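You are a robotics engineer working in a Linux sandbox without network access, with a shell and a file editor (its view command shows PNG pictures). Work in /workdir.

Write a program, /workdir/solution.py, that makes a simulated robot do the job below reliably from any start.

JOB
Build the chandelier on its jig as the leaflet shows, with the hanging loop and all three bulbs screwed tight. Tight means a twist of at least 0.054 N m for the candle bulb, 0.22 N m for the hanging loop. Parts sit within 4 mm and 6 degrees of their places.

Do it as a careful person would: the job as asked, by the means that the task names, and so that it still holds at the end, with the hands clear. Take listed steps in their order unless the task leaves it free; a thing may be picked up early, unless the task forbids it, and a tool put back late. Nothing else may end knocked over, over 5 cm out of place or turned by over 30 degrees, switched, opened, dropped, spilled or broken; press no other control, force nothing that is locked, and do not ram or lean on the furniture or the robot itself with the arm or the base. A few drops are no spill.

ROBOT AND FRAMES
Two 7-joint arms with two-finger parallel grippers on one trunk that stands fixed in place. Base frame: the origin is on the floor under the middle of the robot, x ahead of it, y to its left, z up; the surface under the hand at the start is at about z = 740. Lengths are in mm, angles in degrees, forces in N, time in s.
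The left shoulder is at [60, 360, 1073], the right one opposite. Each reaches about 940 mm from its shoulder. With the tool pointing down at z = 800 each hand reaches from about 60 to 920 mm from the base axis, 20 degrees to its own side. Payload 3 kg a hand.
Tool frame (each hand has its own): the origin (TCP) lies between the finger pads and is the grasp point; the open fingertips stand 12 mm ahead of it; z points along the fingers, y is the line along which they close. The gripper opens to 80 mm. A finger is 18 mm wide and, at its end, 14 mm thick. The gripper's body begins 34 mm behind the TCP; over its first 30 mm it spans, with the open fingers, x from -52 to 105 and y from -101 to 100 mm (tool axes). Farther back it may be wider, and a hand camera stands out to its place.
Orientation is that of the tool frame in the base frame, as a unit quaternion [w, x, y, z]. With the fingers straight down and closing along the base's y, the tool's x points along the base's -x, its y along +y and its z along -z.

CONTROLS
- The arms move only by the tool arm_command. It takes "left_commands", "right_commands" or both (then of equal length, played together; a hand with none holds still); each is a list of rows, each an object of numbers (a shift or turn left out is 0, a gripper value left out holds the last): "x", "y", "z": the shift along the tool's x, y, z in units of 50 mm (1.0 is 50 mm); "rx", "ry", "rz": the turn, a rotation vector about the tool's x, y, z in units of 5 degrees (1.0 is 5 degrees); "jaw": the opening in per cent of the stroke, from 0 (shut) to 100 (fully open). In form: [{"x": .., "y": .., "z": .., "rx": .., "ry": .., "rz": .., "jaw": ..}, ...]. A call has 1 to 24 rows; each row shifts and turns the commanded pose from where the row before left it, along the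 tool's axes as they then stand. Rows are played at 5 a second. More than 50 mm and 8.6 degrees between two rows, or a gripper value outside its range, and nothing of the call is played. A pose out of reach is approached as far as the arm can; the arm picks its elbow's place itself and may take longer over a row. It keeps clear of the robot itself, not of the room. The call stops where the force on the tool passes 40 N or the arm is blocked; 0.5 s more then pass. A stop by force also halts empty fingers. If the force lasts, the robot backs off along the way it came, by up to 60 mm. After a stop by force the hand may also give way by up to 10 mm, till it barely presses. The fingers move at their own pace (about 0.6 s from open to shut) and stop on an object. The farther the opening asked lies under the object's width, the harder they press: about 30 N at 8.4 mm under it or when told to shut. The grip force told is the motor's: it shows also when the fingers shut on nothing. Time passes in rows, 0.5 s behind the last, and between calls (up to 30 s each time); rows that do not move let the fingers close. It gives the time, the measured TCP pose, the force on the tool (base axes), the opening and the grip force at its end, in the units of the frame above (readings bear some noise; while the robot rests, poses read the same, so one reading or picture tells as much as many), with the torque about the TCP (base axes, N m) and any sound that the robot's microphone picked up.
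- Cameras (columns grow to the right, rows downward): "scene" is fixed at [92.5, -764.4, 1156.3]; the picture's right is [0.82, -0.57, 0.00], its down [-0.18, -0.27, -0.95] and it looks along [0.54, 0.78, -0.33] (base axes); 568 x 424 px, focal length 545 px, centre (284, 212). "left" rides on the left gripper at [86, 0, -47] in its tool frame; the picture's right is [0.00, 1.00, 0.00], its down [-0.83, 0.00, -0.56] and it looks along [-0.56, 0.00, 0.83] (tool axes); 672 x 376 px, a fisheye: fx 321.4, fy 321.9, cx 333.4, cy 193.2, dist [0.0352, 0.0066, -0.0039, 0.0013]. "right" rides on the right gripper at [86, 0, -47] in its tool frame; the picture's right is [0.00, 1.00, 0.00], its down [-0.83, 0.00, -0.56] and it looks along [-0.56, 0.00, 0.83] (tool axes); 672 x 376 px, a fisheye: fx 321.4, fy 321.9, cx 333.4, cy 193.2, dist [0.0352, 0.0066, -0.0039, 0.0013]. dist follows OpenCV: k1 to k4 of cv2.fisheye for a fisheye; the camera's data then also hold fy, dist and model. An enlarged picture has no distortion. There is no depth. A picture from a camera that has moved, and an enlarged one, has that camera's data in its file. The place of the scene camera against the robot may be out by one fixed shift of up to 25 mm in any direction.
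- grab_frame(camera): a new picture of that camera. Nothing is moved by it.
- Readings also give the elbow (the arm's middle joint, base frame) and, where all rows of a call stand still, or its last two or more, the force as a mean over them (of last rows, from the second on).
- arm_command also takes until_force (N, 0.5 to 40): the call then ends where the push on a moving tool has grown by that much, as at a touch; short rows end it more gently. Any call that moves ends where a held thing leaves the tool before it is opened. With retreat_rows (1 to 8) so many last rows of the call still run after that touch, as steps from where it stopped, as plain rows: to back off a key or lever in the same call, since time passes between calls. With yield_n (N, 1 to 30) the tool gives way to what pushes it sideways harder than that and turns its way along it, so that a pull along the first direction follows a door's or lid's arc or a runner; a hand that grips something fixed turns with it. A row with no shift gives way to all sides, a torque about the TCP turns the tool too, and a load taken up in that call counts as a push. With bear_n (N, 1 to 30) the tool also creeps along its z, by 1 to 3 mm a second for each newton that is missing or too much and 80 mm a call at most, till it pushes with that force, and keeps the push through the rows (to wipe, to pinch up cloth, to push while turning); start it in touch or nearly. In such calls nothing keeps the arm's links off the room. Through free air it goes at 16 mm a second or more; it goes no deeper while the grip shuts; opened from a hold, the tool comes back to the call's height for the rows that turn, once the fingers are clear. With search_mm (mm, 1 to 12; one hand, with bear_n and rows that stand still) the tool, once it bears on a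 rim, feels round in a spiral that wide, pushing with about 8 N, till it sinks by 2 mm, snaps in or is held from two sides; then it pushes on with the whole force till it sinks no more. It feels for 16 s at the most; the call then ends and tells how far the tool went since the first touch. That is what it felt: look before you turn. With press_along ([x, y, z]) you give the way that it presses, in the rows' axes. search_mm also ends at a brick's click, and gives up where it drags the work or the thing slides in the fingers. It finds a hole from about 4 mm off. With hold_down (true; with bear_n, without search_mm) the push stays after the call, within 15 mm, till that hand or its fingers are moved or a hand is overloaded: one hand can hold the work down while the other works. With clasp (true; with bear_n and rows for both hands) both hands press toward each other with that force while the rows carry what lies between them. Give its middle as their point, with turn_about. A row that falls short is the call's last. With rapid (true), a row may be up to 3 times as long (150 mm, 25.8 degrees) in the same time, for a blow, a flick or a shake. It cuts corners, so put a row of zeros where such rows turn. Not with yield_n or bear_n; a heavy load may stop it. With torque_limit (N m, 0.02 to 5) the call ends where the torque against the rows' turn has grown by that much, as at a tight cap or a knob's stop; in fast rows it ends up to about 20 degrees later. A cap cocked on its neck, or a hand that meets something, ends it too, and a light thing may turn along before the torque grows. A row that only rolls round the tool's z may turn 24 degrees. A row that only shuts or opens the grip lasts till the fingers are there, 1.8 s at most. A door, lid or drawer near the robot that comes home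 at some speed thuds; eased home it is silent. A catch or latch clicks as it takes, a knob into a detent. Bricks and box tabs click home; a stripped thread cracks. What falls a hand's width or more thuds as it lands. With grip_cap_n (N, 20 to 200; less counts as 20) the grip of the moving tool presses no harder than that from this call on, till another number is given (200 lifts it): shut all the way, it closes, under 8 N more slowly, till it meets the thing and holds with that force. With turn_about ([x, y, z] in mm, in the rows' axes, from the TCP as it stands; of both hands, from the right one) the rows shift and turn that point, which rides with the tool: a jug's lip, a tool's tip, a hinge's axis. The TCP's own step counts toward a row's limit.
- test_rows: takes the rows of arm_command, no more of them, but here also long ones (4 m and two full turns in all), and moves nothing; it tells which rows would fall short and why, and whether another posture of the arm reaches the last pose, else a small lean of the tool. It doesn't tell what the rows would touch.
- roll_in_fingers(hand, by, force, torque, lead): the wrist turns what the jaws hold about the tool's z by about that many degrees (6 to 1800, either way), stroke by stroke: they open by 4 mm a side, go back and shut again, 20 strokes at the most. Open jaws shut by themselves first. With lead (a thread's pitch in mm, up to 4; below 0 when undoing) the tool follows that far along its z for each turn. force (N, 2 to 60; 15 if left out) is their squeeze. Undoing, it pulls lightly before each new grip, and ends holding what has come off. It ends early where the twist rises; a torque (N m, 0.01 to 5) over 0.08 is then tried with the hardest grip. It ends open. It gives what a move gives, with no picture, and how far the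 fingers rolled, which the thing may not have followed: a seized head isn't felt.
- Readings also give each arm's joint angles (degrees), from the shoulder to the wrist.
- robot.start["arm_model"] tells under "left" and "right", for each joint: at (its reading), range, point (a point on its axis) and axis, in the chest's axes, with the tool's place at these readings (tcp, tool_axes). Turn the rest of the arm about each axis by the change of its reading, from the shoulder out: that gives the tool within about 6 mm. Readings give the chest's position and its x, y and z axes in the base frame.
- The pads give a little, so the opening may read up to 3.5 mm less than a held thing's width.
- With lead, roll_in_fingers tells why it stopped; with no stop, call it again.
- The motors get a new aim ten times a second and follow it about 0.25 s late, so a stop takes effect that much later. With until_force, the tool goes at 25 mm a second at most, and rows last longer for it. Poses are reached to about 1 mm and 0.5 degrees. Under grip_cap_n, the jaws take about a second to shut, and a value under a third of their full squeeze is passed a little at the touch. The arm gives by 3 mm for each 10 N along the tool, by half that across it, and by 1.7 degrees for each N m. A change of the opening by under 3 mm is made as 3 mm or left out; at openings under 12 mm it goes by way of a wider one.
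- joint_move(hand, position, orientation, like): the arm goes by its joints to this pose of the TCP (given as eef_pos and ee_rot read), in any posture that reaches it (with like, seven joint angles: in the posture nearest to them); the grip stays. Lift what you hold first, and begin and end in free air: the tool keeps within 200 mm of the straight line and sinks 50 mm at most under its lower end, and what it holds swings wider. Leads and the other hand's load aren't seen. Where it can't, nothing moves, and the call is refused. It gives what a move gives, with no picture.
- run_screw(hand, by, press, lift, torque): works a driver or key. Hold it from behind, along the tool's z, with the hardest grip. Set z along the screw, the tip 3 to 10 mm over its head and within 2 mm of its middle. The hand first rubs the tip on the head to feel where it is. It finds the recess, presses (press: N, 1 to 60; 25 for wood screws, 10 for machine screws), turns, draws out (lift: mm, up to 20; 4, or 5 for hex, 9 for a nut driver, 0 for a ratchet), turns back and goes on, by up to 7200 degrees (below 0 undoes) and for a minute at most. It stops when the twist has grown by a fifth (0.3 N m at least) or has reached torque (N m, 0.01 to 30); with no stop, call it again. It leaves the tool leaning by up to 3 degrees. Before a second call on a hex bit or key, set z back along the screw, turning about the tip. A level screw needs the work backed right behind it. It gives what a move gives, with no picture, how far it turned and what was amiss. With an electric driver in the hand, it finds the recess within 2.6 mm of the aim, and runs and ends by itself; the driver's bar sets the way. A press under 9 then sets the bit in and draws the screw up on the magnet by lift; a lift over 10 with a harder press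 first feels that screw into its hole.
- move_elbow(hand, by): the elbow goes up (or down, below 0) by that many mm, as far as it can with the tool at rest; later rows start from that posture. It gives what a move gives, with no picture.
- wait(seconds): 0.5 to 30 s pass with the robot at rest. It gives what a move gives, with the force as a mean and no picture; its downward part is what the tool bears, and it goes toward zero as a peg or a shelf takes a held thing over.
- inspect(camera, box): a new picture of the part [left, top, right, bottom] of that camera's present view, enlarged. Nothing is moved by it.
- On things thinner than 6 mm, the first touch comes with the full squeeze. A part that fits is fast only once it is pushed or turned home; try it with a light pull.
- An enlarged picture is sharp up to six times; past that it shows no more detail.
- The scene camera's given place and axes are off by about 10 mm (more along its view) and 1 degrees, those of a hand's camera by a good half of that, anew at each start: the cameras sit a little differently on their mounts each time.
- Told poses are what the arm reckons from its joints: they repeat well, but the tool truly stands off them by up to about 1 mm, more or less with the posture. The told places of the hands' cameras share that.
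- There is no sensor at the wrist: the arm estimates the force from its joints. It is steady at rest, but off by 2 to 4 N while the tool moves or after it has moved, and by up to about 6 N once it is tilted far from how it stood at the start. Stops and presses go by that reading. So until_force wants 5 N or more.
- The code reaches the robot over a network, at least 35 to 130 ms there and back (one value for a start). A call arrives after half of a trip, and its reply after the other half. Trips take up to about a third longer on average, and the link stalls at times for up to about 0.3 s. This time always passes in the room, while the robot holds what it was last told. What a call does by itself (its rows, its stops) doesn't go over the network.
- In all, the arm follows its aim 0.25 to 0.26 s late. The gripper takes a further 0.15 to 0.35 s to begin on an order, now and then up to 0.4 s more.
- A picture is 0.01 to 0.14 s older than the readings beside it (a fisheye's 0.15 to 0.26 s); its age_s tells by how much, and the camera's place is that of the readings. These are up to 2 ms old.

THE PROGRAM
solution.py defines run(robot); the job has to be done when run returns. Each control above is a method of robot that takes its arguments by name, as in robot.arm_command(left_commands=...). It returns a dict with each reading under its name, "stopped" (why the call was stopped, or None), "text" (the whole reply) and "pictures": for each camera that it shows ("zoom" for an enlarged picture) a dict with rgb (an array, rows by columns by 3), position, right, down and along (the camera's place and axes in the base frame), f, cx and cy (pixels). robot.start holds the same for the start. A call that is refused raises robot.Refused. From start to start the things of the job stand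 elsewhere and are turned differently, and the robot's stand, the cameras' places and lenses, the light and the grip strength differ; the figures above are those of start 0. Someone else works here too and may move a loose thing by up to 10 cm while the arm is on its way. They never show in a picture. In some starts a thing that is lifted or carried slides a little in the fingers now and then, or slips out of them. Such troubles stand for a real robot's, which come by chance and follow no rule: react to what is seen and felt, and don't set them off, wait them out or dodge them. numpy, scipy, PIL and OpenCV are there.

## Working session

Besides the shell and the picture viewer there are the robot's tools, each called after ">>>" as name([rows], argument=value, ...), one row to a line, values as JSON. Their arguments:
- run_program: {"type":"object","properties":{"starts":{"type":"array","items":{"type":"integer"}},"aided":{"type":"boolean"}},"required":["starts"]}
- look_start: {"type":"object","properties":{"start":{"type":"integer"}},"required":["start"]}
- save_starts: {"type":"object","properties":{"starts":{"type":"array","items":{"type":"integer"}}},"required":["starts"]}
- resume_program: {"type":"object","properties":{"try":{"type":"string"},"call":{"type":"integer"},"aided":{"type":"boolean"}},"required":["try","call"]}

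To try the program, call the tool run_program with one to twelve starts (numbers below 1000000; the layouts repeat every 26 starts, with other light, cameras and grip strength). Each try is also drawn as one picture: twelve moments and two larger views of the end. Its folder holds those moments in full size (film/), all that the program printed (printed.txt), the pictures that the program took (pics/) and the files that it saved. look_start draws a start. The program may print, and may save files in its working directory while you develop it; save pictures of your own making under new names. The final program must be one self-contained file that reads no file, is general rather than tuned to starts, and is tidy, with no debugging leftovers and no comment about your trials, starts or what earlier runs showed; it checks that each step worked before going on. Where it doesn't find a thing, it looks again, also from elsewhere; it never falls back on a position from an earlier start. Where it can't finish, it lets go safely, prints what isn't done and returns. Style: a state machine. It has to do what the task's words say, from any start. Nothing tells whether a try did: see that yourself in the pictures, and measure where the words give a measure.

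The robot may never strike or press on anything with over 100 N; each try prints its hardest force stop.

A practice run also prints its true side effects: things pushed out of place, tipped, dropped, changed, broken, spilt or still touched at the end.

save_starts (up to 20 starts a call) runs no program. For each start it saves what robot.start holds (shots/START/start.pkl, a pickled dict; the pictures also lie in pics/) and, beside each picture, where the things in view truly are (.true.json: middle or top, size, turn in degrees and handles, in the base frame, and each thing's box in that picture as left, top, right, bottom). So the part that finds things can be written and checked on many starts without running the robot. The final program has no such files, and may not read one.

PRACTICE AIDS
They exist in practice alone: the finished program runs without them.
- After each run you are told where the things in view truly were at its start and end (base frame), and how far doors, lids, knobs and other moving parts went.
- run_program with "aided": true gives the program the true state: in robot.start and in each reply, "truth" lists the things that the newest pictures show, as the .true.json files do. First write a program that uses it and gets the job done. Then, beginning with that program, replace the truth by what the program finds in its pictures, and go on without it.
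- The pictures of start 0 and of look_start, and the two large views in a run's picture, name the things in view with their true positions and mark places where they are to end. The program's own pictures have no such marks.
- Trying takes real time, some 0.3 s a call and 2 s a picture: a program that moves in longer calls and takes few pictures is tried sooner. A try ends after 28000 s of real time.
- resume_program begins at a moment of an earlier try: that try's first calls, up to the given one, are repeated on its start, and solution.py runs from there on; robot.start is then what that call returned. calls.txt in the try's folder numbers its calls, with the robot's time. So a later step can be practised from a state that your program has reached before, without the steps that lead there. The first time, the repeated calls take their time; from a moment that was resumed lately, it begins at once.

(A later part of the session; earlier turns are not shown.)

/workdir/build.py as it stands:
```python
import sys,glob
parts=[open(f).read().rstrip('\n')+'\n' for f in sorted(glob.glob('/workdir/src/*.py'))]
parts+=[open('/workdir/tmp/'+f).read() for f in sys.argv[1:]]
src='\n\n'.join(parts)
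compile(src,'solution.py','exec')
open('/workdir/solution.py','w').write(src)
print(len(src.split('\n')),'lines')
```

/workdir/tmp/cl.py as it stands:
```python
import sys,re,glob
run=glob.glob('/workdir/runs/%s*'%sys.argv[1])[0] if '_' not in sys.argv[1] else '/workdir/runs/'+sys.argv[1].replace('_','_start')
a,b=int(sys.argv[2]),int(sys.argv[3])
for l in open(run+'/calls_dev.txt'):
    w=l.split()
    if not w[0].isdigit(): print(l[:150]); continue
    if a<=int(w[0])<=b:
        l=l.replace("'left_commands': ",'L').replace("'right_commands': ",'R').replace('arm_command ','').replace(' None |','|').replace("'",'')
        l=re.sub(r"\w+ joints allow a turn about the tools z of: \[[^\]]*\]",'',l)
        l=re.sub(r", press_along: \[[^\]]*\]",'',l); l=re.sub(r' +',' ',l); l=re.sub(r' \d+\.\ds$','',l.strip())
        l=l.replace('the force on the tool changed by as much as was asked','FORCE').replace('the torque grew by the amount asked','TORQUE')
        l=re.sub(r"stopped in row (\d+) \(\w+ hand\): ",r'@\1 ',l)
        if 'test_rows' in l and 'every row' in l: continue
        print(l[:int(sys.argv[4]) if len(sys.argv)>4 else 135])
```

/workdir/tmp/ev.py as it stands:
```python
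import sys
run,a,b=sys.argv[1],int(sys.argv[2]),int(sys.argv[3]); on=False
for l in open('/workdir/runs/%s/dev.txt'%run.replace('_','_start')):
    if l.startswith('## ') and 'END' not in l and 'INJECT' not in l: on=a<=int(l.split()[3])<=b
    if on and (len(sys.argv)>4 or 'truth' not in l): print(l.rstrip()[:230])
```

View /workdir/runs/047_start214/film.png

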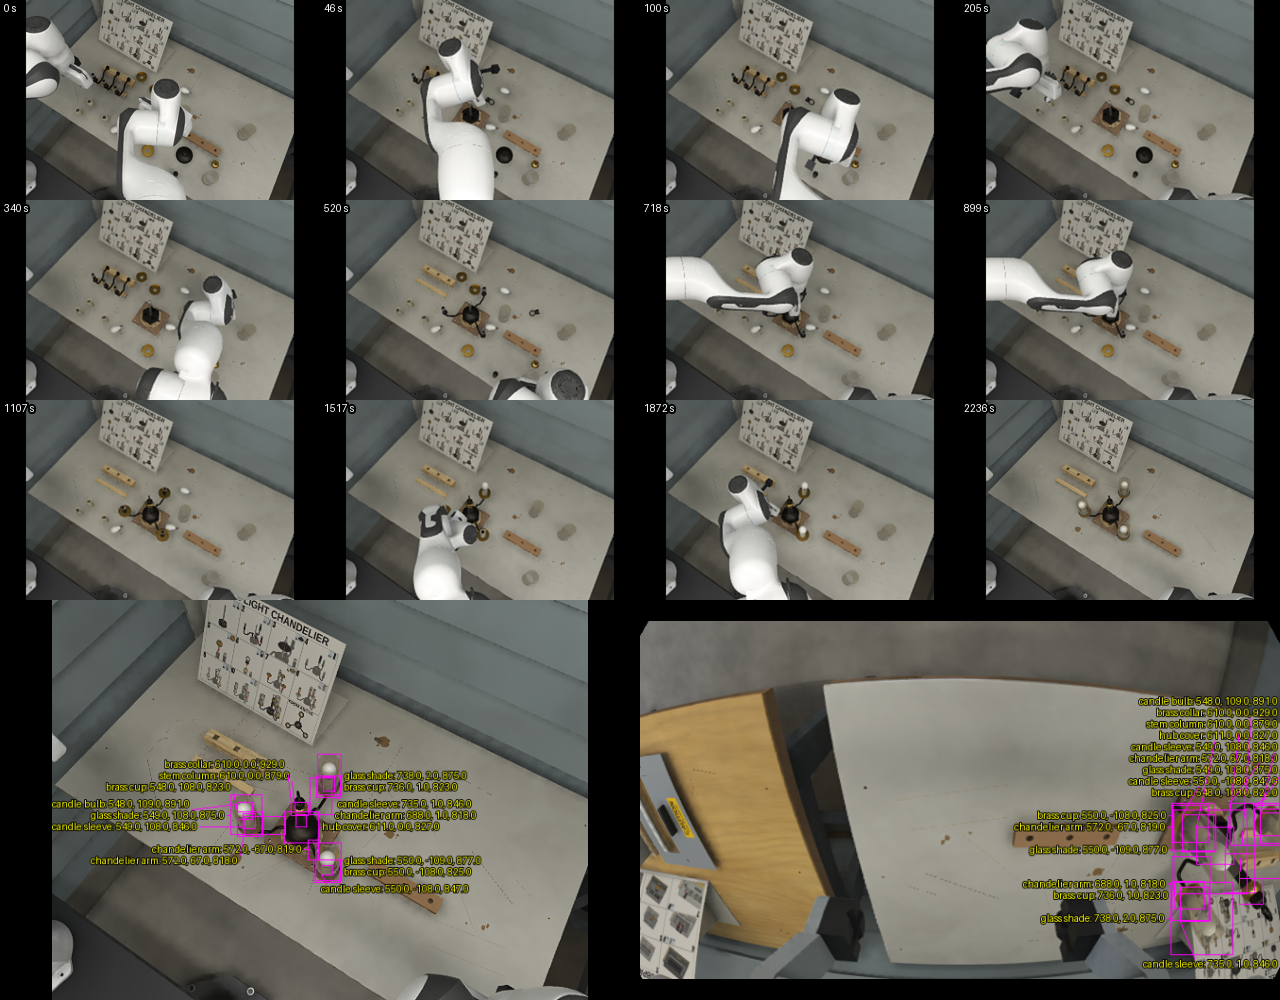

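```bash
cd /workdir/tmp; cat > off.py <<'EOF'
import numpy as np,sys
R={
209:((510,-100),[(472,-167,818),(471,-33,819),(587,-99,818)],[(447,8,825),(448,-207,824),(633,-99,824)],[(449,-208,847),(447,8,848),(634,-99,847)],[(633,-99,876),(447,9,877),(449,-209,876)]),
212:((610,50),[(572,118,819),(571,-16,818),(687,50,818)],[(547,-57,824),(734,50,824),(549,158,825)],[(734,50,846),(550,159,847),(547,-57,846)],[(547,-58,876),(548,157,877),(733,50,876)]),
214:((610,0),[(572,-67,819),(572,67,818),(688,1,818)],[(548,108,823),(736,1,823),(550,-108,825)],[(550,-108,847),(735,1,846),(549,108,846)],[(549,108,875),(738,2,875),(550,-109,877)]),
216:((610,100),[(570,166,818),(571,34,819),(687,100,818)],[(547,-6,825),(545,207,824),(734,100,824)],[(547,-7,847),(545,207,846),(734,100,846)],[(734,98,876),(544,208,876),(546,-6,877)]),
217:((610,100),[(572,168,818),(571,33,818),(687,100,819)],[(549,209,824),(547,-6,823),(733,100,825)],[(549,209,846),(547,-7,846),(734,99,847)],[(733,99,877),(547,-8,875),(548,208,876)]),
218:((710,100),[(787,100,819),(671,167,818),(671,33,818)],[(648,-7,824),(648,209,824),(833,99,825)],[(648,-8,846),(648,208,846),(833,99,847)],[(648,210,876),(833,99,877),(647,-8,876)]),
219:((510,-100),[(472,-167,819),(472,-33,818),(588,-99,818)],[(634,-99,824),(449,-207,825),(448,7,824)],[(448,7,847),(634,-99,847),(448,-207,848)],[(633,-99,876),(448,7,876),(448,-206,877)]),
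220:((510,-50),[(471,17,818),(471,-117,818),(587,-51,819)],[(447,-158,824),(633,-51,825),(448,58,824)],[(633,-51,847),(446,-158,846),(448,58,846)],[(449,58,876),(446,-160,876),(632,-51,877)]),
221:((510,0),[(471,67,818),(471,-66,818),(587,1,819)],[(447,-107,824),(633,1,825),(447,108,824)],[(447,108,847),(633,1,848),(447,-107,847)],[(633,1,877),(447,109,876),(448,-107,876)]),
224:((660,-50),[(737,-50,818),(621,-117,818),(621,17,819)],[(783,-50,824),(598,-158,824),(598,57,825)],[(598,57,848),(784,-49,847),(597,-158,847)],[(597,57,877),(597,-159,876),(783,-51,876)]),
}
for s,(j,*P) in R.items():
    for a in (0,120,240):
        u=np.array([np.cos(np.radians(a)),np.sin(np.radians(a))]); t=np.array([-u[1],u[0]])
        o=[]
        for name,L,r in zip('arm cup sleeve shade'.split(),P,(77.3,124,124,124)):
            p=min(L,key=lambda p:np.hypot(*(np.array(p[:2])-j-r*u)))
            d=np.array(p[:2])-j-r*u
            o.append('%s r%+.1f t%+.1f z%d |%.1f|'%(name,d@u,d@t,p[2],np.hypot(*d)))
        print(s,'%3d'%a,'  '.join(o))
EOF
python3 off.py; ls ../shots | head -30; cat ../shots/0/pics/*scene*.true.json | head -c 2500
```

```text
209   0 arm r-0.3 t+1.0 z818 |1.0|  cup r-1.0 t+1.0 z824 |1.4|  sleeve r+0.0 t+1.0 z847 |1.0|  shade r-1.0 t+1.0 z876 |1.4|
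209 120 arm r+0.2 t+0.3 z819 |0.4|  cup r+1.0 t+0.6 z825 |1.2|  sleeve r+1.0 t+0.6 z848 |1.2|  shade r+1.9 t+0.1 z877 |1.9|
209 240 arm r-0.3 t+0.6 z818 |0.7|  cup r-0.3 t-0.2 z824 |0.4|  sleeve r+0.0 t+1.2 z847 |1.2|  shade r+0.9 t+1.7 z876 |1.9|
212   0 arm r-0.3 t+0.0 z818 |0.3|  cup r+0.0 t+0.0 z824 |0.0|  sleeve r+0.0 t+0.0 z846 |0.0|  shade r-1.0 t+0.0 z876 |1.0|
212 120 arm r+0.6 t-1.1 z819 |1.2|  cup r+0.0 t-1.2 z825 |1.2|  sleeve r+0.4 t-2.5 z847 |2.6|  shade r-0.3 t+0.2 z877 |0.4|
212 240 arm r-0.6 t-0.8 z818 |1.0|  cup r+0.2 t-1.1 z824 |1.1|  sleeve r+0.2 t-1.1 z846 |1.1|  shade r+1.0 t-0.6 z876 |1.2|
214   0 arm r+0.7 t+1.0 z818 |1.2|  cup r+2.0 t+1.0 z823 |2.2|  sleeve r+1.0 t+1.0 z846 |1.4|  shade r+4.0 t+2.0 z875 |4.5|
214 120 arm r-0.3 t-0.6 z818 |0.7|  cup r+0.5 t-0.3 z823 |0.6|  sleeve r+0.0 t-1.2 z846 |1.2|  shade r+0.0 t-1.2 z875 |1.2|
214 240 arm r-0.3 t+0.6 z819 |0.7|  cup r-0.5 t+2.0 z825 |2.1|  sleeve r-0.5 t+2.0 z847 |2.1|  shade r+0.4 t+2.5 z877 |2.6|
216   0 arm r-0.3 t+0.0 z818 |0.3|  cup r+0.0 t+0.0 z824 |0.0|  sleeve r+0.0 t+0.0 z846 |0.0|  shade r+0.0 t-2.0 z876 |2.0|
216 120 arm r-0.1 t+1.6 z818 |1.6|  cup r+1.2 t+2.8 z824 |3.0|  sleeve r+1.2 t+2.8 z846 |3.0|  shade r+2.5 t+3.2 z876 |4.0|
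216 240 arm r-0.6 t-0.8 z819 |1.0|  cup r-0.7 t-1.6 z825 |1.7|  sleeve r+0.2 t-1.1 z847 |1.1|  shade r-0.2 t-2.4 z877 |2.4|
217   0 arm r-0.3 t+0.0 z819 |0.3|  cup r-1.0 t+0.0 z825 |1.0|  sleeve r+0.0 t-1.0 z847 |1.0|  shade r-1.0 t-1.0 z877 |1.4|
217 120 arm r+0.6 t-1.1 z818 |1.2|  cup r+0.9 t-1.7 z824 |1.9|  sleeve r+0.9 t-1.7 z846 |1.9|  shade r+0.5 t-0.3 z876 |0.6|
217 240 arm r+0.2 t-0.3 z818 |0.4|  cup r-0.7 t-1.6 z823 |1.7|  sleeve r+0.2 t-1.1 z846 |1.1|  shade r+1.0 t-0.6 z875 |1.2|
218   0 arm r-0.3 t+0.0 z819 |0.3|  cup r-1.0 t-1.0 z825 |1.4|  sleeve r-1.0 t-1.0 z847 |1.4|  shade r-1.0 t-1.0 z877 |1.4|
218 120 arm r+0.2 t+0.3 z818 |0.4|  cup r+1.4 t-0.8 z824 |1.6|  sleeve r+0.5 t-0.3 z846 |0.6|  shade r+2.3 t-1.3 z876 |2.6|
218 240 arm r+0.2 t-0.3 z818 |0.4|  cup r-0.3 t-0.2 z824 |0.4|  sleeve r+0.5 t+0.3 z846 |0.6|  shade r+1.0 t-0.6 z876 |1.2|
219   0 arm r+0.7 t+1.0 z818 |1.2|  cup r+0.0 t+1.0 z824 |1.0|  sleeve r+0.0 t+1.0 z847 |1.0|  shade r-1.0 t+1.0 z876 |1.4|
219 120 arm r-0.3 t-0.6 z818 |0.7|  cup r-0.3 t+0.2 z824 |0.4|  sleeve r-0.3 t+0.2 z847 |0.4|  shade r-0.3 t+0.2 z876 |0.4|
219 240 arm r-0.3 t+0.6 z819 |0.7|  cup r-0.8 t+0.7 z825 |1.1|  sleeve r-0.3 t-0.2 z848 |0.4|  shade r-1.2 t-0.7 z877 |1.4|
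220   0 arm r-0.3 t-1.0 z819 |1.0|  cup r-1.0 t-1.0 z825 |1.4|  sleeve r-1.0 t-1.0 z847 |1.4|  shade r-2.0 t-1.0 z877 |2.2|
220 120 arm r+0.2 t+0.3 z818 |0.4|  cup r+0.5 t-0.3 z824 |0.6|  sleeve r+0.5 t-0.3 z846 |0.6|  shade r+0.0 t-1.2 z876 |1.2|
220 240 arm r+0.2 t-0.3 z818 |0.4|  cup r+1.0 t-0.6 z824 |1.2|  sleeve r+1.5 t-1.4 z846 |2.1|  shade r+3.3 t-0.4 z876 |3.3|
221   0 arm r-0.3 t+1.0 z819 |1.0|  cup r-1.0 t+1.0 z825 |1.4|  sleeve r-1.0 t+1.0 z848 |1.4|  shade r-1.0 t+1.0 z877 |1.4|
221 120 arm r+0.2 t+0.3 z818 |0.4|  cup r+1.0 t+0.6 z824 |1.2|  sleeve r+1.0 t+0.6 z847 |1.2|  shade r+1.9 t+0.1 z876 |1.9|
221 240 arm r-0.6 t-0.8 z818 |1.0|  cup r+0.2 t-1.1 z824 |1.1|  sleeve r+0.2 t-1.1 z847 |1.1|  shade r-0.3 t-0.2 z876 |0.4|
224   0 arm r-0.3 t+0.0 z818 |0.3|  cup r-1.0 t+0.0 z824 |1.0|  sleeve r+0.0 t+1.0 z847 |1.0|  shade r-1.0 t-1.0 z876 |1.4|
224 120 arm r+0.2 t+0.3 z819 |0.4|  cup r-0.3 t+0.2 z825 |0.4|  sleeve r-0.3 t+0.2 z848 |0.4|  shade r+0.2 t+1.1 z877 |1.1|
224 240 arm r+0.2 t-0.3 z818 |0.4|  cup r+0.5 t+0.3 z824 |0.6|  sleeve r+1.0 t-0.6 z847 |1.2|  shade r+1.9 t-0.1 z876 |1.9|
0
1
10
11
12
13
14
15
16
17
18
19
2
20
21
22
23
24
25
3
4
5
6
7
8
9
{"time_s": 0.0, "things": [{"name": "chandelier arm", "centre": [617.0, 260.0, 803.0], "size": [120.0, 26.0, 110.0], "yaw": -180.0, "tilt": 0, "foot_top_z": [748.0, 858.0], "box": [204, 169, 253, 214]}, {"name": "brass cup", "centre": [712.0, 140.0, 747.0], "size": [60.0, 60.0, 14.0], "yaw": 62.0, "tilt": 0, "foot_top_z": [740.0, 754.0], "box": [281, 213, 309, 228]}, {"name": "candle sleeve", "centre": [559.0, 208.0, 765.0], "size": [25.0, 25.0, 51.0], "yaw": 173.0, "tilt": 0, "foot_top_z": [740.0, 791.0], "box": [211, 204, 224, 231]}, {"name": "glass shade", "centre": [758.0, 26.0, 795.0], "size": [54.0, 54.0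, 110.0], "yaw": 4.0, "tilt": 0, "foot_top_z": [740.0, 850.0], "box": [332, 181, 360, 240]}, {"name": "chandelier arm", "centre": [617.0, 330.0, 803.0], "size": [120.0, 26.0, 110.0], "yaw": -180.0, "tilt": 0, "foot_top_z": [748.0, 858.0], "box": [190, 162, 238, 207]}, {"name": "brass cup", "centre": [594.0, 505.0, 747.0], "size": [60.0, 60.0, 14.0], "yaw": -76.0, "tilt": 0, "foot_top_z": [740.0, 754.0], "box": [164, 184, 187, 195]}, {"name": "candle sleeve", "centre": [411.0, -19.0, 765.0], "size": [25.0, 25.0, 51.0], "yaw": 6.0, "tilt": 0, "foot_top_z": [740.0, 791.0], "box": [193, 257, 210, 292]}, {"name": "glass shade", "centre": [484.0, -97.0, 795.0], "size": [54.0, 54.0, 110.0], "yaw": -119.0, "tilt": 0, "foot_top_z": [740.0, 850.0], "box": [246, 225, 281, 302]}, {"name": "chandelier arm", "centre": [617.0, 400.0, 803.0], "size": [120.0, 26.0, 110.0], "yaw": -180.0, "tilt": 0, "foot_top_z": [748.0, 858.0], "box": [177, 156, 224, 200]}, {"name": "brass cup", "centre": [416.0, 482.0, 747.0], "size": [60.0, 60.0, 14.0], "yaw": 149.0, "tilt": 0, "foot_top_z": [740.0, 754.0], "box": [97, 198, 124, 211]}, {"name": "candle sleeve", "centre": [477.0, 330.0, 765.0], "size": [25.0, 25.0, 51.0], "yaw": 36.0, "tilt": 0, "foot_top_z": [740.0, 791.0], "box": [152, 197, 165, 222]}, {"name": "glass shade", "centre": [450.0, -208.0, 795.0], "size": [54.0, 54.0, 110.0], "yaw": 84.0, "tilt": 0, "foot_top_z": [740.0, 850.0], "box": [267, 253, 306, 341]}, {"name": "hub cover", "centre": [676.0, -363.0, 755.0], "size": [82.0, 82.0, 30.0], "yaw": -179.0, "tilt": 0, "foot_top_z": [740.0, 770.0], "box": [449, 308, 509, 346]}, {"name": "stem column", "centre": [374.0, -183.0, 777.0], "size": [22.0, 22.0, 75.0], "yaw": -20.0, "tilt": 0, "foot_top_z": [740.0, 815.0], "box": [221, 288, 239, 344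]}, {"name": "brass collar", "centre": [614.0, -80.0, 752.0], "size": [36.0, 36.0,
```

```bash
cd /workdir; cat tmp/dev.py tmp/full.py; python3 build.py dev.py full.py
```

```text
# ---- development harness ----
import pickle, os, time, traceback, sys
np.set_printoptions(suppress=True, precision=1, linewidth=200)
LOG = open('dev.txt', 'w') if __name__ != 'offline' else sys.stdout
def log(*a):
    print(*a, file=LOG); LOG.flush()
COUNT = [0]
TRUTH = {}
class Spy:
    def __init__(s, robot):
        s.r = robot; s.start = robot.start; s.Refused = robot.Refused; s.calls = open('calls_dev.txt', 'w')
    def __getattr__(s, name):
        def f(**k):
            t = time.time()
            try:
                r = getattr(s.r, name)(**k)
            except s.r.Refused as e:
                print(COUNT[0], 'REFUSED', name, e, file=s.calls); s.calls.flush(); raise
            COUNT[0] += 1
            h = k.get('hand') or k.get('camera') or ('left' if 'left_commands' in k else 'right')
            o = {a: (len(b) if a.endswith('commands') else b) for a, b in k.items()}
            if h + '_eef_pos' in r and name not in ('inspect', 'grab_frame', 'test_rows'):
                print(COUNT[0], '%.1f' % r['time'], name, o, 'p', np.array(r[h + '_eef_pos']), 'F', np.array(r[h + '_force']), 'M', r[h + '_moment'], 'w', r[h + '_grip_width'], r[h + '_finger_force'], r['stopped'], 'q', np.array(r[h + '_joint angles']).round().astype(int).tolist(), 'e', np.array(r[h + '_elbow']).round().astype(int).tolist(),
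                      '|', ' '.join(l for l in r['text'].split('\n') if not l.startswith(('left_', 'right_', 'time', 'chest'))) [:400], '%.1fs' % (time.time() - t), file=s.calls)
            else:
                print(COUNT[0], name, o, r['text'][:200].replace('\n', ' ') if name == 'test_rows' else '', '%.1fs' % (time.time() - t), file=s.calls)
            s.calls.flush()
            if r.get('truth') is not None: TRUTH['now'] = r['truth']
            return r
        return f
_view = Arm.view
def _keep(self, data):
    v = _view(self, data)
    z = dict(data, hand=self.name, tool=(v.tool.p, v.tool.R), width=self.width, bias=self.bias, mount=(self.mount.p, self.mount.R), truth=TRUTH.get('now'), n=COUNT[0])
    z['jpg'] = cv2.imencode('.png', z.pop('rgb')[:, :, ::-1])[1]
    os.makedirs('v', exist_ok=True) if False else None
    pickle.dump(z, open('v%04d.pkl' % COUNT[0], 'wb'))
    v.n = COUNT[0]
    return v
Arm.view = _keep
_fit = fit_shape
FITS = []
def fit_shape(shape, views, guess, spread, frame=None, others=(), search=0.0):
    f = _fit(shape, views, guess, spread, frame, others, search)
    name = next((k for k, s in SHAPES.items() if s is shape), '?')
    ns = [getattr(v, 'n', 0) for v in views]
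    log('   fit', name, ns, 'at', f.pose.p, 'd', f.pose.p - guess.p, 'r', turn_of(f.pose.R @ guess.R.T), 'score %.2f' % f.score)
    FITS.append((name, ns, (guess.p, guess.R), (f.pose.p, f.pose.R), f.score))
    pickle.dump(FITS, open('fits.pkl', 'wb'))
    return f
def _state(self):
    s=self.shop
    return dict(things=[(t.kind,t.pose.p,t.pose.R) for t in s.things],seats=[(s.things.index(x.part) if x.part in s.things else None,x.done) for x in s.seats],
      arms=[((a.mount.p,a.mount.R),a.bias,a.parked,a.lane) for a in s.arms],area=s.area,call=COUNT[0]+BASE[0],start={k:v for k,v in START.items()})
BASE=[0]; START={}
def _wrap(name):
    f=getattr(Builder,name)
    def g(self):
        rd=self.shop.arms[0].readings
        if name=='plan':
            pickle.dump(_state(self),open('st%04d.pkl'%(COUNT[0]+BASE[0]),'wb'))
        log('##',name,'call',COUNT[0]+BASE[0],'t',rd['time'],self.seat.kind if self.seat else '',('TROUBLE: %s'%self.trouble)[:260] if name in('recover','give_up') else '')
        if name=='recover': print('R',COUNT[0]+BASE[0],self.failed.name,self.seat.kind if self.seat else '',str(self.trouble)[:60])
        r=f(self)
        if name=='plan' and r is State.FETCH:
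            p=self.move; log('   PLAN',p.part.kind,p.part.pose.p,p.arm.name,'az %.0f tilt %.0f'%(bearing(p.tool.R[:,0]),angle_between(p.tool.axis,-UP)),p.hold,p.placer.name,p.spot.p if p.spot else 'seat','%.1f'%p.cost)
        if name=='calibrate':
            for a in self.shop.arms: log('CAL',a.name,a.mount.p,turn_of(a.mount.R).round(2).tolist(),a.bias,self.shop.jig.pose.p)
        if name=='survey' and not os.path.exists('stock.pkl'): pickle.dump([(t.kind,t.pose.p,t.pose.R) for t in self.shop.things],open('stock.pkl','wb'))
        if name in('insert','screw','fetch','hand_over','put_aside'): tr(self.move.part.kind if self.move else self.seat.kind)
        return r
    setattr(Builder,name,g)
for _s in State:
    if _s is not State.END: _wrap(_s.name.lower())
def tr(name):
    t=TRUTH.get('now') or []
    t=t['things'] if isinstance(t,dict) else t
    if t: log('   truth',[(x['centre'],x['yaw'],x['tilt']) for x in t if name in x['name']])
def run(robot):
    spy=Spy(robot); st=None
    if 'arm_model' not in robot.start or 'left' not in robot.start.get('pictures',{}) or robot.start['time']>0:
        st=pickle.load(open(open('/workdir/tmp/resume.txt').read().strip(),'rb'))
        spy.start=dict(robot.start,**st['start']); BASE[0]=COUNT[0]=st['call']; BASE[0]=0
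    START.update(arm_model=spy.start['arm_model'],pictures={h:dict(spy.start['pictures'][h],rgb=np.zeros((376,672,0),np.uint8)) for h in HANDS})
    b=Builder(spy); s=b.shop
    try:
        if st:
            s.things=[Thing(k,Pose(p,R)) for k,p,R in st['things']]; T=s.things; s.set_jig(T[0].pose); s.things=T; s.jig=T[0]; s.lay_out(); s.area=st['area']
            for x,(i,d) in zip(s.seats,st['seats']): x.part,x.done=(None if i is None else s.things[i]),d
            for a,(m,bias,parked,lane) in zip(s.arms,st['arms']): a.mount,a.bias,a.parked,a.lane,a.calibrated=Pose(*m),bias,parked,lane,True; a.aim=a.pose
            b.find_jig=lambda:State.PLAN
        b.run()
        log('## END',s.arms[0].readings['time'],time.process_time())
    except Exception: log(traceback.format_exc()); print('EXC')
2930 lines
```

>>> run_program(starts=[214,216,220], aided=true)

```text
start 214: the program ran to its end; ended at 2242 s after 1467 calls; force stops 0; side effects: none; picture: runs/048_start214/film.png
truly, at the start (base frame, mm): chandelier arm middle [667.0, 210.0, 803.0], turned -180.0 degrees; brass cup middle [759.0, 70.0, 747.0], turned -40.0 degrees; candle sleeve middle [508.0, 306.0, 765.0], turned -80.0 degrees; glass shade middle [700.0, -138.0, 795.0], turned 145.0 degrees; chandelier arm middle [667.0, 280.0, 803.0], turned -180.0 degrees; brass cup middle [461.0, -77.0, 747.0], turned -154.0 degrees; candle sleeve middle [480.0, 188.0, 765.0], turned -38.0 degrees; glass shade middle [496.0, -380.0, 795.0], turned 93.0 degrees; chandelier arm middle [667.0, 350.0, 803.0], turned -180.0 degrees; brass cup middle [787.0, 175.0, 747.0], turned 172.0 degrees; candle sleeve middle [441.0, 324.0, 765.0], turned 171.0 degrees; glass shade middle [774.0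, -434.0, 795.0], turned 170.0 degrees; hub cover middle [537.0, -235.0, 755.0], turned 53.0 degrees; stem column middle [431.0, -243.0, 777.0], turned -174.0 degrees; brass collar middle [572.0, -378.0, 752.0], turned 40.0 degrees; candle bulb middle [471.0, 112.0, 757.0], turned 67.0 degrees
truly, at the end (base frame, mm): chandelier arm middle [573.0, -67.0, 819.0], turned -119.0 degrees; brass cup middle [547.0, 107.0, 824.0], turned -39.0 degrees; candle sleeve middle [549.0, -108.0, 848.0], turned -149.0 degrees; glass shade middle [548.0, 107.0, 876.0], turned -45.0 degrees; chandelier arm middle [571.0, 67.0, 818.0], turned 120.0 degrees; brass cup middle [734.0, 2.0, 824.0], turned -73.0 degrees; candle sleeve middle [734.0, 2.0, 847.0], turned -78.0 degrees; glass shade middle [549.0, -108.0, 877.0], turned 119.0 degrees; chandelier arm middle [687.0, 1.0, 818.0], turned 1.0 degrees; brass cup middle [549.0, -108.0, 825.0], turned -6.0 degrees; candle sleeve middle [547.0, 107.0, 846.0], turned 163.0 degrees; glass shade middle [734.0, 2.0, 876.0], turned 29.0 degrees; hub cover middle [610.0, 1.0, 827.0], turned -142.0 degrees; stem column middle [610.0, 1.0, 879.0], turned -124.0 degrees; brass collar middle [610.0, 1.0, 929.0], turned -11.0 degrees; candle bulb middle [547.0, 108.0, 892.0], turned 97.0 degrees
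R 388 INSERT collar the right arm did not get through: stopped in row 4 (right h
R 427 INSERT collar the right arm did not get through: stopped in row 5 (right h
The chandelier is built.

start 216: the program ran to its end; ended at 2424 s after 1646 calls; force stops 0; side effects: none; picture: runs/048_start216/film.png
truly, at the start (base frame, mm): chandelier arm middle [667.0, 310.0, 803.0], turned -180.0 degrees; brass cup middle [758.0, 69.0, 747.0], turned 0.0 degrees; candle sleeve middle [731.0, 155.0, 765.0], turned -79.0 degrees; glass shade middle [545.0, -144.0, 795.0], turned 13.0 degrees; chandelier arm middle [667.0, 380.0, 803.0], turned -180.0 degrees; brass cup middle [513.0, 239.0, 747.0], turned 11.0 degrees; candle sleeve middle [695.0, 243.0, 765.0], turned 11.0 degrees; glass shade middle [760.0, -304.0, 795.0], turned -137.0 degrees; chandelier arm middle [667.0, 450.0, 803.0], turned -180.0 degrees; brass cup middle [596.0, 546.0, 747.0], turned 22.0 degrees; candle sleeve middle [483.0, 580.0, 765.0], turned -99.0 degrees; glass shade middle [497.0, -242.0, 795.0], turned -53.0 degrees; hub cover middle [630.0, -380.0, 755.0], turned -4.0 degrees; stem column middle [486.0, 27.0, 777.0], turned -128.0 degrees; brass collar middle [697.0, -164.0, 752.0], turned 64.0 degrees; candle bulb middle [744.0, -10.0, 757.0], turned -176.0 degrees
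truly, at the end (base frame, mm): chandelier arm middle [571.0, 167.0, 818.0], turned 120.0 degrees; brass cup middle [547.0, -6.0, 825.0], turned 130.0 degrees; candle sleeve middle [547.0, -6.0, 847.0], turned 63.0 degrees; glass shade middle [736.0, 101.0, 876.0], turned -118.0 degrees; chandelier arm middle [571.0, 34.0, 819.0], turned -121.0 degrees; brass cup middle [547.0, 208.0, 824.0], turned 82.0 degrees; candle sleeve middle [547.0, 208.0, 846.0], turned -36.0 degrees; glass shade middle [547.0, 209.0, 876.0], turned 54.0 degrees; chandelier arm middle [687.0, 101.0, 818.0], turned 1.0 degrees; brass cup middle [734.0, 101.0, 824.0], turned 64.0 degrees; candle sleeve middle [735.0, 101.0, 846.0], turned 135.0 degrees; glass shade middle [546.0, -5.0, 877.0], turned 167.0 degrees; hub cover middle [610.0, 100.0, 827.0], turned -143.0 degrees; stem column middle [610.0, 100.0, 879.0], turned -46.0 degrees; brass collar middle [610.0, 100.0, 929.0], turned -124.0 degrees; candle bulb middle [547.0, -7.0, 893.0], turned -46.0 degrees
The chandelier is built.

start 220: the program ran to its end; ended at 2220 s after 1419 calls; force stops 0; side effects: none; picture: runs/048_start220/film.png
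truly, at the start (base frame, mm): chandelier arm middle [567.0, 160.0, 803.0], turned -180.0 degrees; brass cup middle [521.0, 79.0, 747.0], turned 89.0 degrees; candle sleeve middle [649.0, 6.0, 765.0], turned -167.0 degrees; glass shade middle [682.0, -332.0, 795.0], turned -127.0 degrees; chandelier arm middle [567.0, 230.0, 803.0], turned -180.0 degrees; brass cup middle [434.0, 217.0, 747.0], turned -142.0 degrees; candle sleeve middle [598.0, 96.0, 765.0], turned 118.0 degrees; glass shade middle [633.0, -127.0, 795.0], turned -147.0 degrees; chandelier arm middle [567.0, 300.0, 803.0], turned -180.0 degrees; brass cup middle [385.0, 416.0, 747.0], turned 64.0 degrees; candle sleeve middle [668.0, 97.0, 765.0], turned 11.0 degrees; glass shade middle [396.0, -369.0, 795.0], turned 97.0 degrees; hub cover middle [379.0, -198.0, 755.0], turned -55.0 degrees; stem column middle [737.0, -472.0, 777.0], turned -94.0 degrees; brass collar middle [771.0, -131.0, 752.0], turned 28.0 degrees; candle bulb middle [358.0, 19.0, 756.0], turned 145.0 degrees
truly, at the end (base frame, mm): chandelier arm middle [471.0, 17.0, 818.0], turned 120.0 degrees; brass cup middle [448.0, -157.0, 824.0], turned 60.0 degrees; candle sleeve middle [633.0, -50.0, 847.0], turned -168.0 degrees; glass shade middle [447.0, 57.0, 876.0], turned 153.0 degrees; chandelier arm middle [471.0, -117.0, 818.0], turned -120.0 degrees; brass cup middle [633.0, -49.0, 825.0], turned -142.0 degrees; candle sleeve middle [447.0, -158.0, 846.0], turned -113.0 degrees; glass shade middle [446.0, -158.0, 876.0], turned -126.0 degrees; chandelier arm middle [587.0, -50.0, 819.0], turned 0.0 degrees; brass cup middle [447.0, 57.0, 824.0], turned 17.0 degrees; candle sleeve middle [447.0, 58.0, 846.0], turned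 -80.0 degrees; glass shade middle [633.0, -49.0, 877.0], turned -32.0 degrees; hub cover middle [509.0, -50.0, 827.0], turned -34.0 degrees; stem column middle [510.0, -49.0, 879.0], turned 77.0 degrees; brass collar middle [510.0, -49.0, 929.0], turned 29.0 degrees; candle bulb middle [447.0, 58.0, 891.0], turned -24.0 degrees
The chandelier is built.
```

```bash
cd /workdir/tmp; python3 ev.py 048_214 330 520 | grep -v "^   fit" | cut -c1-330; python3 cl.py 048_214 372 392 330
```

```text
## insert call 352 t 541.5 column
## plan call 367 t 565.3 column
   PLAN collar [ 572.7 -378.2  739.9] right az -130 tilt 20 Hold(height=14, width=36, aside=0, gap=9) right seat 5.4
## fetch call 367 t 565.3 collar
## insert call 386 t 589.9 collar
## recover call 388 t 591.5 collar TROUBLE: the right arm did not get through: stopped in row 4 (right hand): the held thing left the tool; the commanded pose is now the measured one
## search call 389 t 592.6 collar
## plan call 411 t 624.3 collar
   PLAN collar [ 615.2 -446.3  739.9] right az -20 tilt 0 Hold(height=14, width=36, aside=0, gap=9) right seat 2.5
## fetch call 411 t 624.3 collar
## insert call 425 t 645.5 collar
## recover call 427 t 647.4 collar TROUBLE: the right arm did not get through: stopped in row 5 (right hand): the held thing left the tool; the commanded pose is now the measured one
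## search call 428 t 648.5 collar
## plan call 451 t 683.9 collar
   PLAN collar [ 610.5 -510.7  739.9] right az 160 tilt 0 Hold(height=14, width=36, aside=0, gap=9) right seat 2.5
## fetch call 451 t 683.9 collar
## insert call 462 t 697.9 collar
## plan call 477 t 718.0 collar
   PLAN loop [ 807.1 -282.4  757.3] right az -90 tilt 0 Hold(height=7, width=26, aside=0, gap=9) left seat 4.6
## fetch call 477 t 718.0 loop
## hand_over call 489 t 732.9 loop
## insert call 512 t 763.5 loop
372 573.6 {L3} p [ 399.6 469.2 1080. ] F [-0.3 -1.5 1.4] M [0.27, -0.05, 0.06] w 40.0 0.1 None q [-13, -35, -4, 151, -3, 64, -15] e [-53, 340, 1379] |
373 574.5 joint_move {hand: left, position: [399.6000000002323, 469.2000000000174, 1079.9999999993843], orientation: [0.0009999950000375666, -0.0029999850001129805, 0.9999950000374996, 2.5292869081589245e-16], like: [-17.80860863060768, -34.902093199412185, -1.753946633294968e-20, 150.7138718755192, 0.03452244119258224, 64.23990
374 576.2 {L6} p [ 399.5 469.4 1080.8] F [-0.4 -1.2 -0.7] M [0.35, -0.11, 0.02] w 40.0 0.0 None q [-18, -35, 0, 151, 0, 64, -18] e [-48, 325, 1379] |
375 577.4 {R1} p [ 399.9 -469.8 1078.7] F [-0.9 -0.6 0.6] M [-0.05, -0.08, -0.09] w 54.2 0.0 None q [-18, -35, 0, 151, 0, 64, -18] e [-47, -326, 1380] |
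377 581.2 {R15} p [ 573.1 -378.4 887.8] F [-1.1 0. -3.2] M [-0.19, -0.06, -0.06] w 54.2 0.1 None q [-7, 17, 10, 124, -21, 55, -33] e [230, -368, 1352] |
378 582.2 joint_move {hand: right, position: [573.0999999999979, -378.40000000000026, 887.7999999999963], orientation: [-0.15800260706452507, -0.41500684766948037, 0.8930147348646889, -0.07300120452981224], like: [1.9883474618265866, 16.63405475760214, -9.044529593824455e-22, 124.10387881036205, -18.215631177685957, 54.368570195
379 584.0 {R6} p [ 572.6 -378.3 794.7] F [ 0.2 0.5 -2.3] M [-0.14, 0.16, -0.01] w 54.2 0.1 None q [2, 28, -1, 123, -21, 44, -31] e [282, -353, 1313] |
380 inspect {camera: right, box: [263, 198, 409, 342]}
381 584.9 {R1, until_force: 12} p [ 573.6 -377.5 790.3] F [-1.4 -0.2 -1.5] M [-0.13, -0.04, 0.01] w 54.2 0.1 None q [2, 29, -1, 123, -21, 44, -31] e [284, -352, 1310] |
382 585.8 {R1, until_force: 12} p [ 572.4 -377.1 784.8] F [-1. 0.5 -2.6] M [0.04, 0.02, -0.05] w 54.2 0.1 None q [2, 30, -1, 123, -21, 43, -31] e [287, -353, 1308] |
383 587.6 {R6, until_force: 8} p [ 573.8 -377.6 755.4] F [-0.2 0.4 -2.2] M [-0.03, 0.1, -0.01] w 54.2 0.0 None q [2, 34, -1, 121, -22, 40, -30] e [304, -352, 1290] |
384 588.8 {R1} p [ 573.5 -377.8 755.1] F [-0.6 0. -2. ] M [0.06, 0.06, -0.03] w 34.8 23.0 None q [2, 34, -1, 122, -22, 40, -30] e [304, -352, 1290] |
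385 589.9 {R3} p [ 573.5 -378.1 789.9] F [ 0.8 -0.1 -2.1] M [-0.02, 0.08, -0.25] w 34.8 23.1 None q [2, 29, -1, 123, -21, 44, -32] e [285, -354, 1310] |
386 inspect {camera: right, box: [245, 239, 428, 376]}
388 591.5 {R20} p [ 574.1 -378.5 888.5] F [-0.3 -0.2 -1.4] M [0.07, -0.12, -0.1] w 0.0 18.0 @4 the held thing left the tool; the commanded pose is now the measured one q [1, 17, 1, 124, -18, 55, -36] e [230, -355, 1352] | @4 the held thing left the tool; the commanded pose is now the measured one
389 592.6 wait {seconds: 0.5} p [ 574.1 -378.4 888.5] F [-0.5 0.1 -1.3] M [0.03, -0.12, -0.12] w 0.0 17.8 None q [1, 17, 1, 124, -18, 55, -36] e [230, -355, 1352] |
391 595.4 {R11} p [ 541.9 -378.5 968.6] F [ 0.9 -0.9 -2.1] M [0.17, 0.07, -0.14] w 0.0 18.4 None q [0, 4, -2, 127, 0, 64, -2] e [167, -363, 1382] |
392 597.2 {R6} p [ 541.9 -378.5 968.6] F [ 1.1 -0.8 -2.1] M [0.17, 0.1, -0.14] w 0.0 18.5 None q [0, 4, -2, 127, 0, 64, -2] e [167, -363, 1382] |
```

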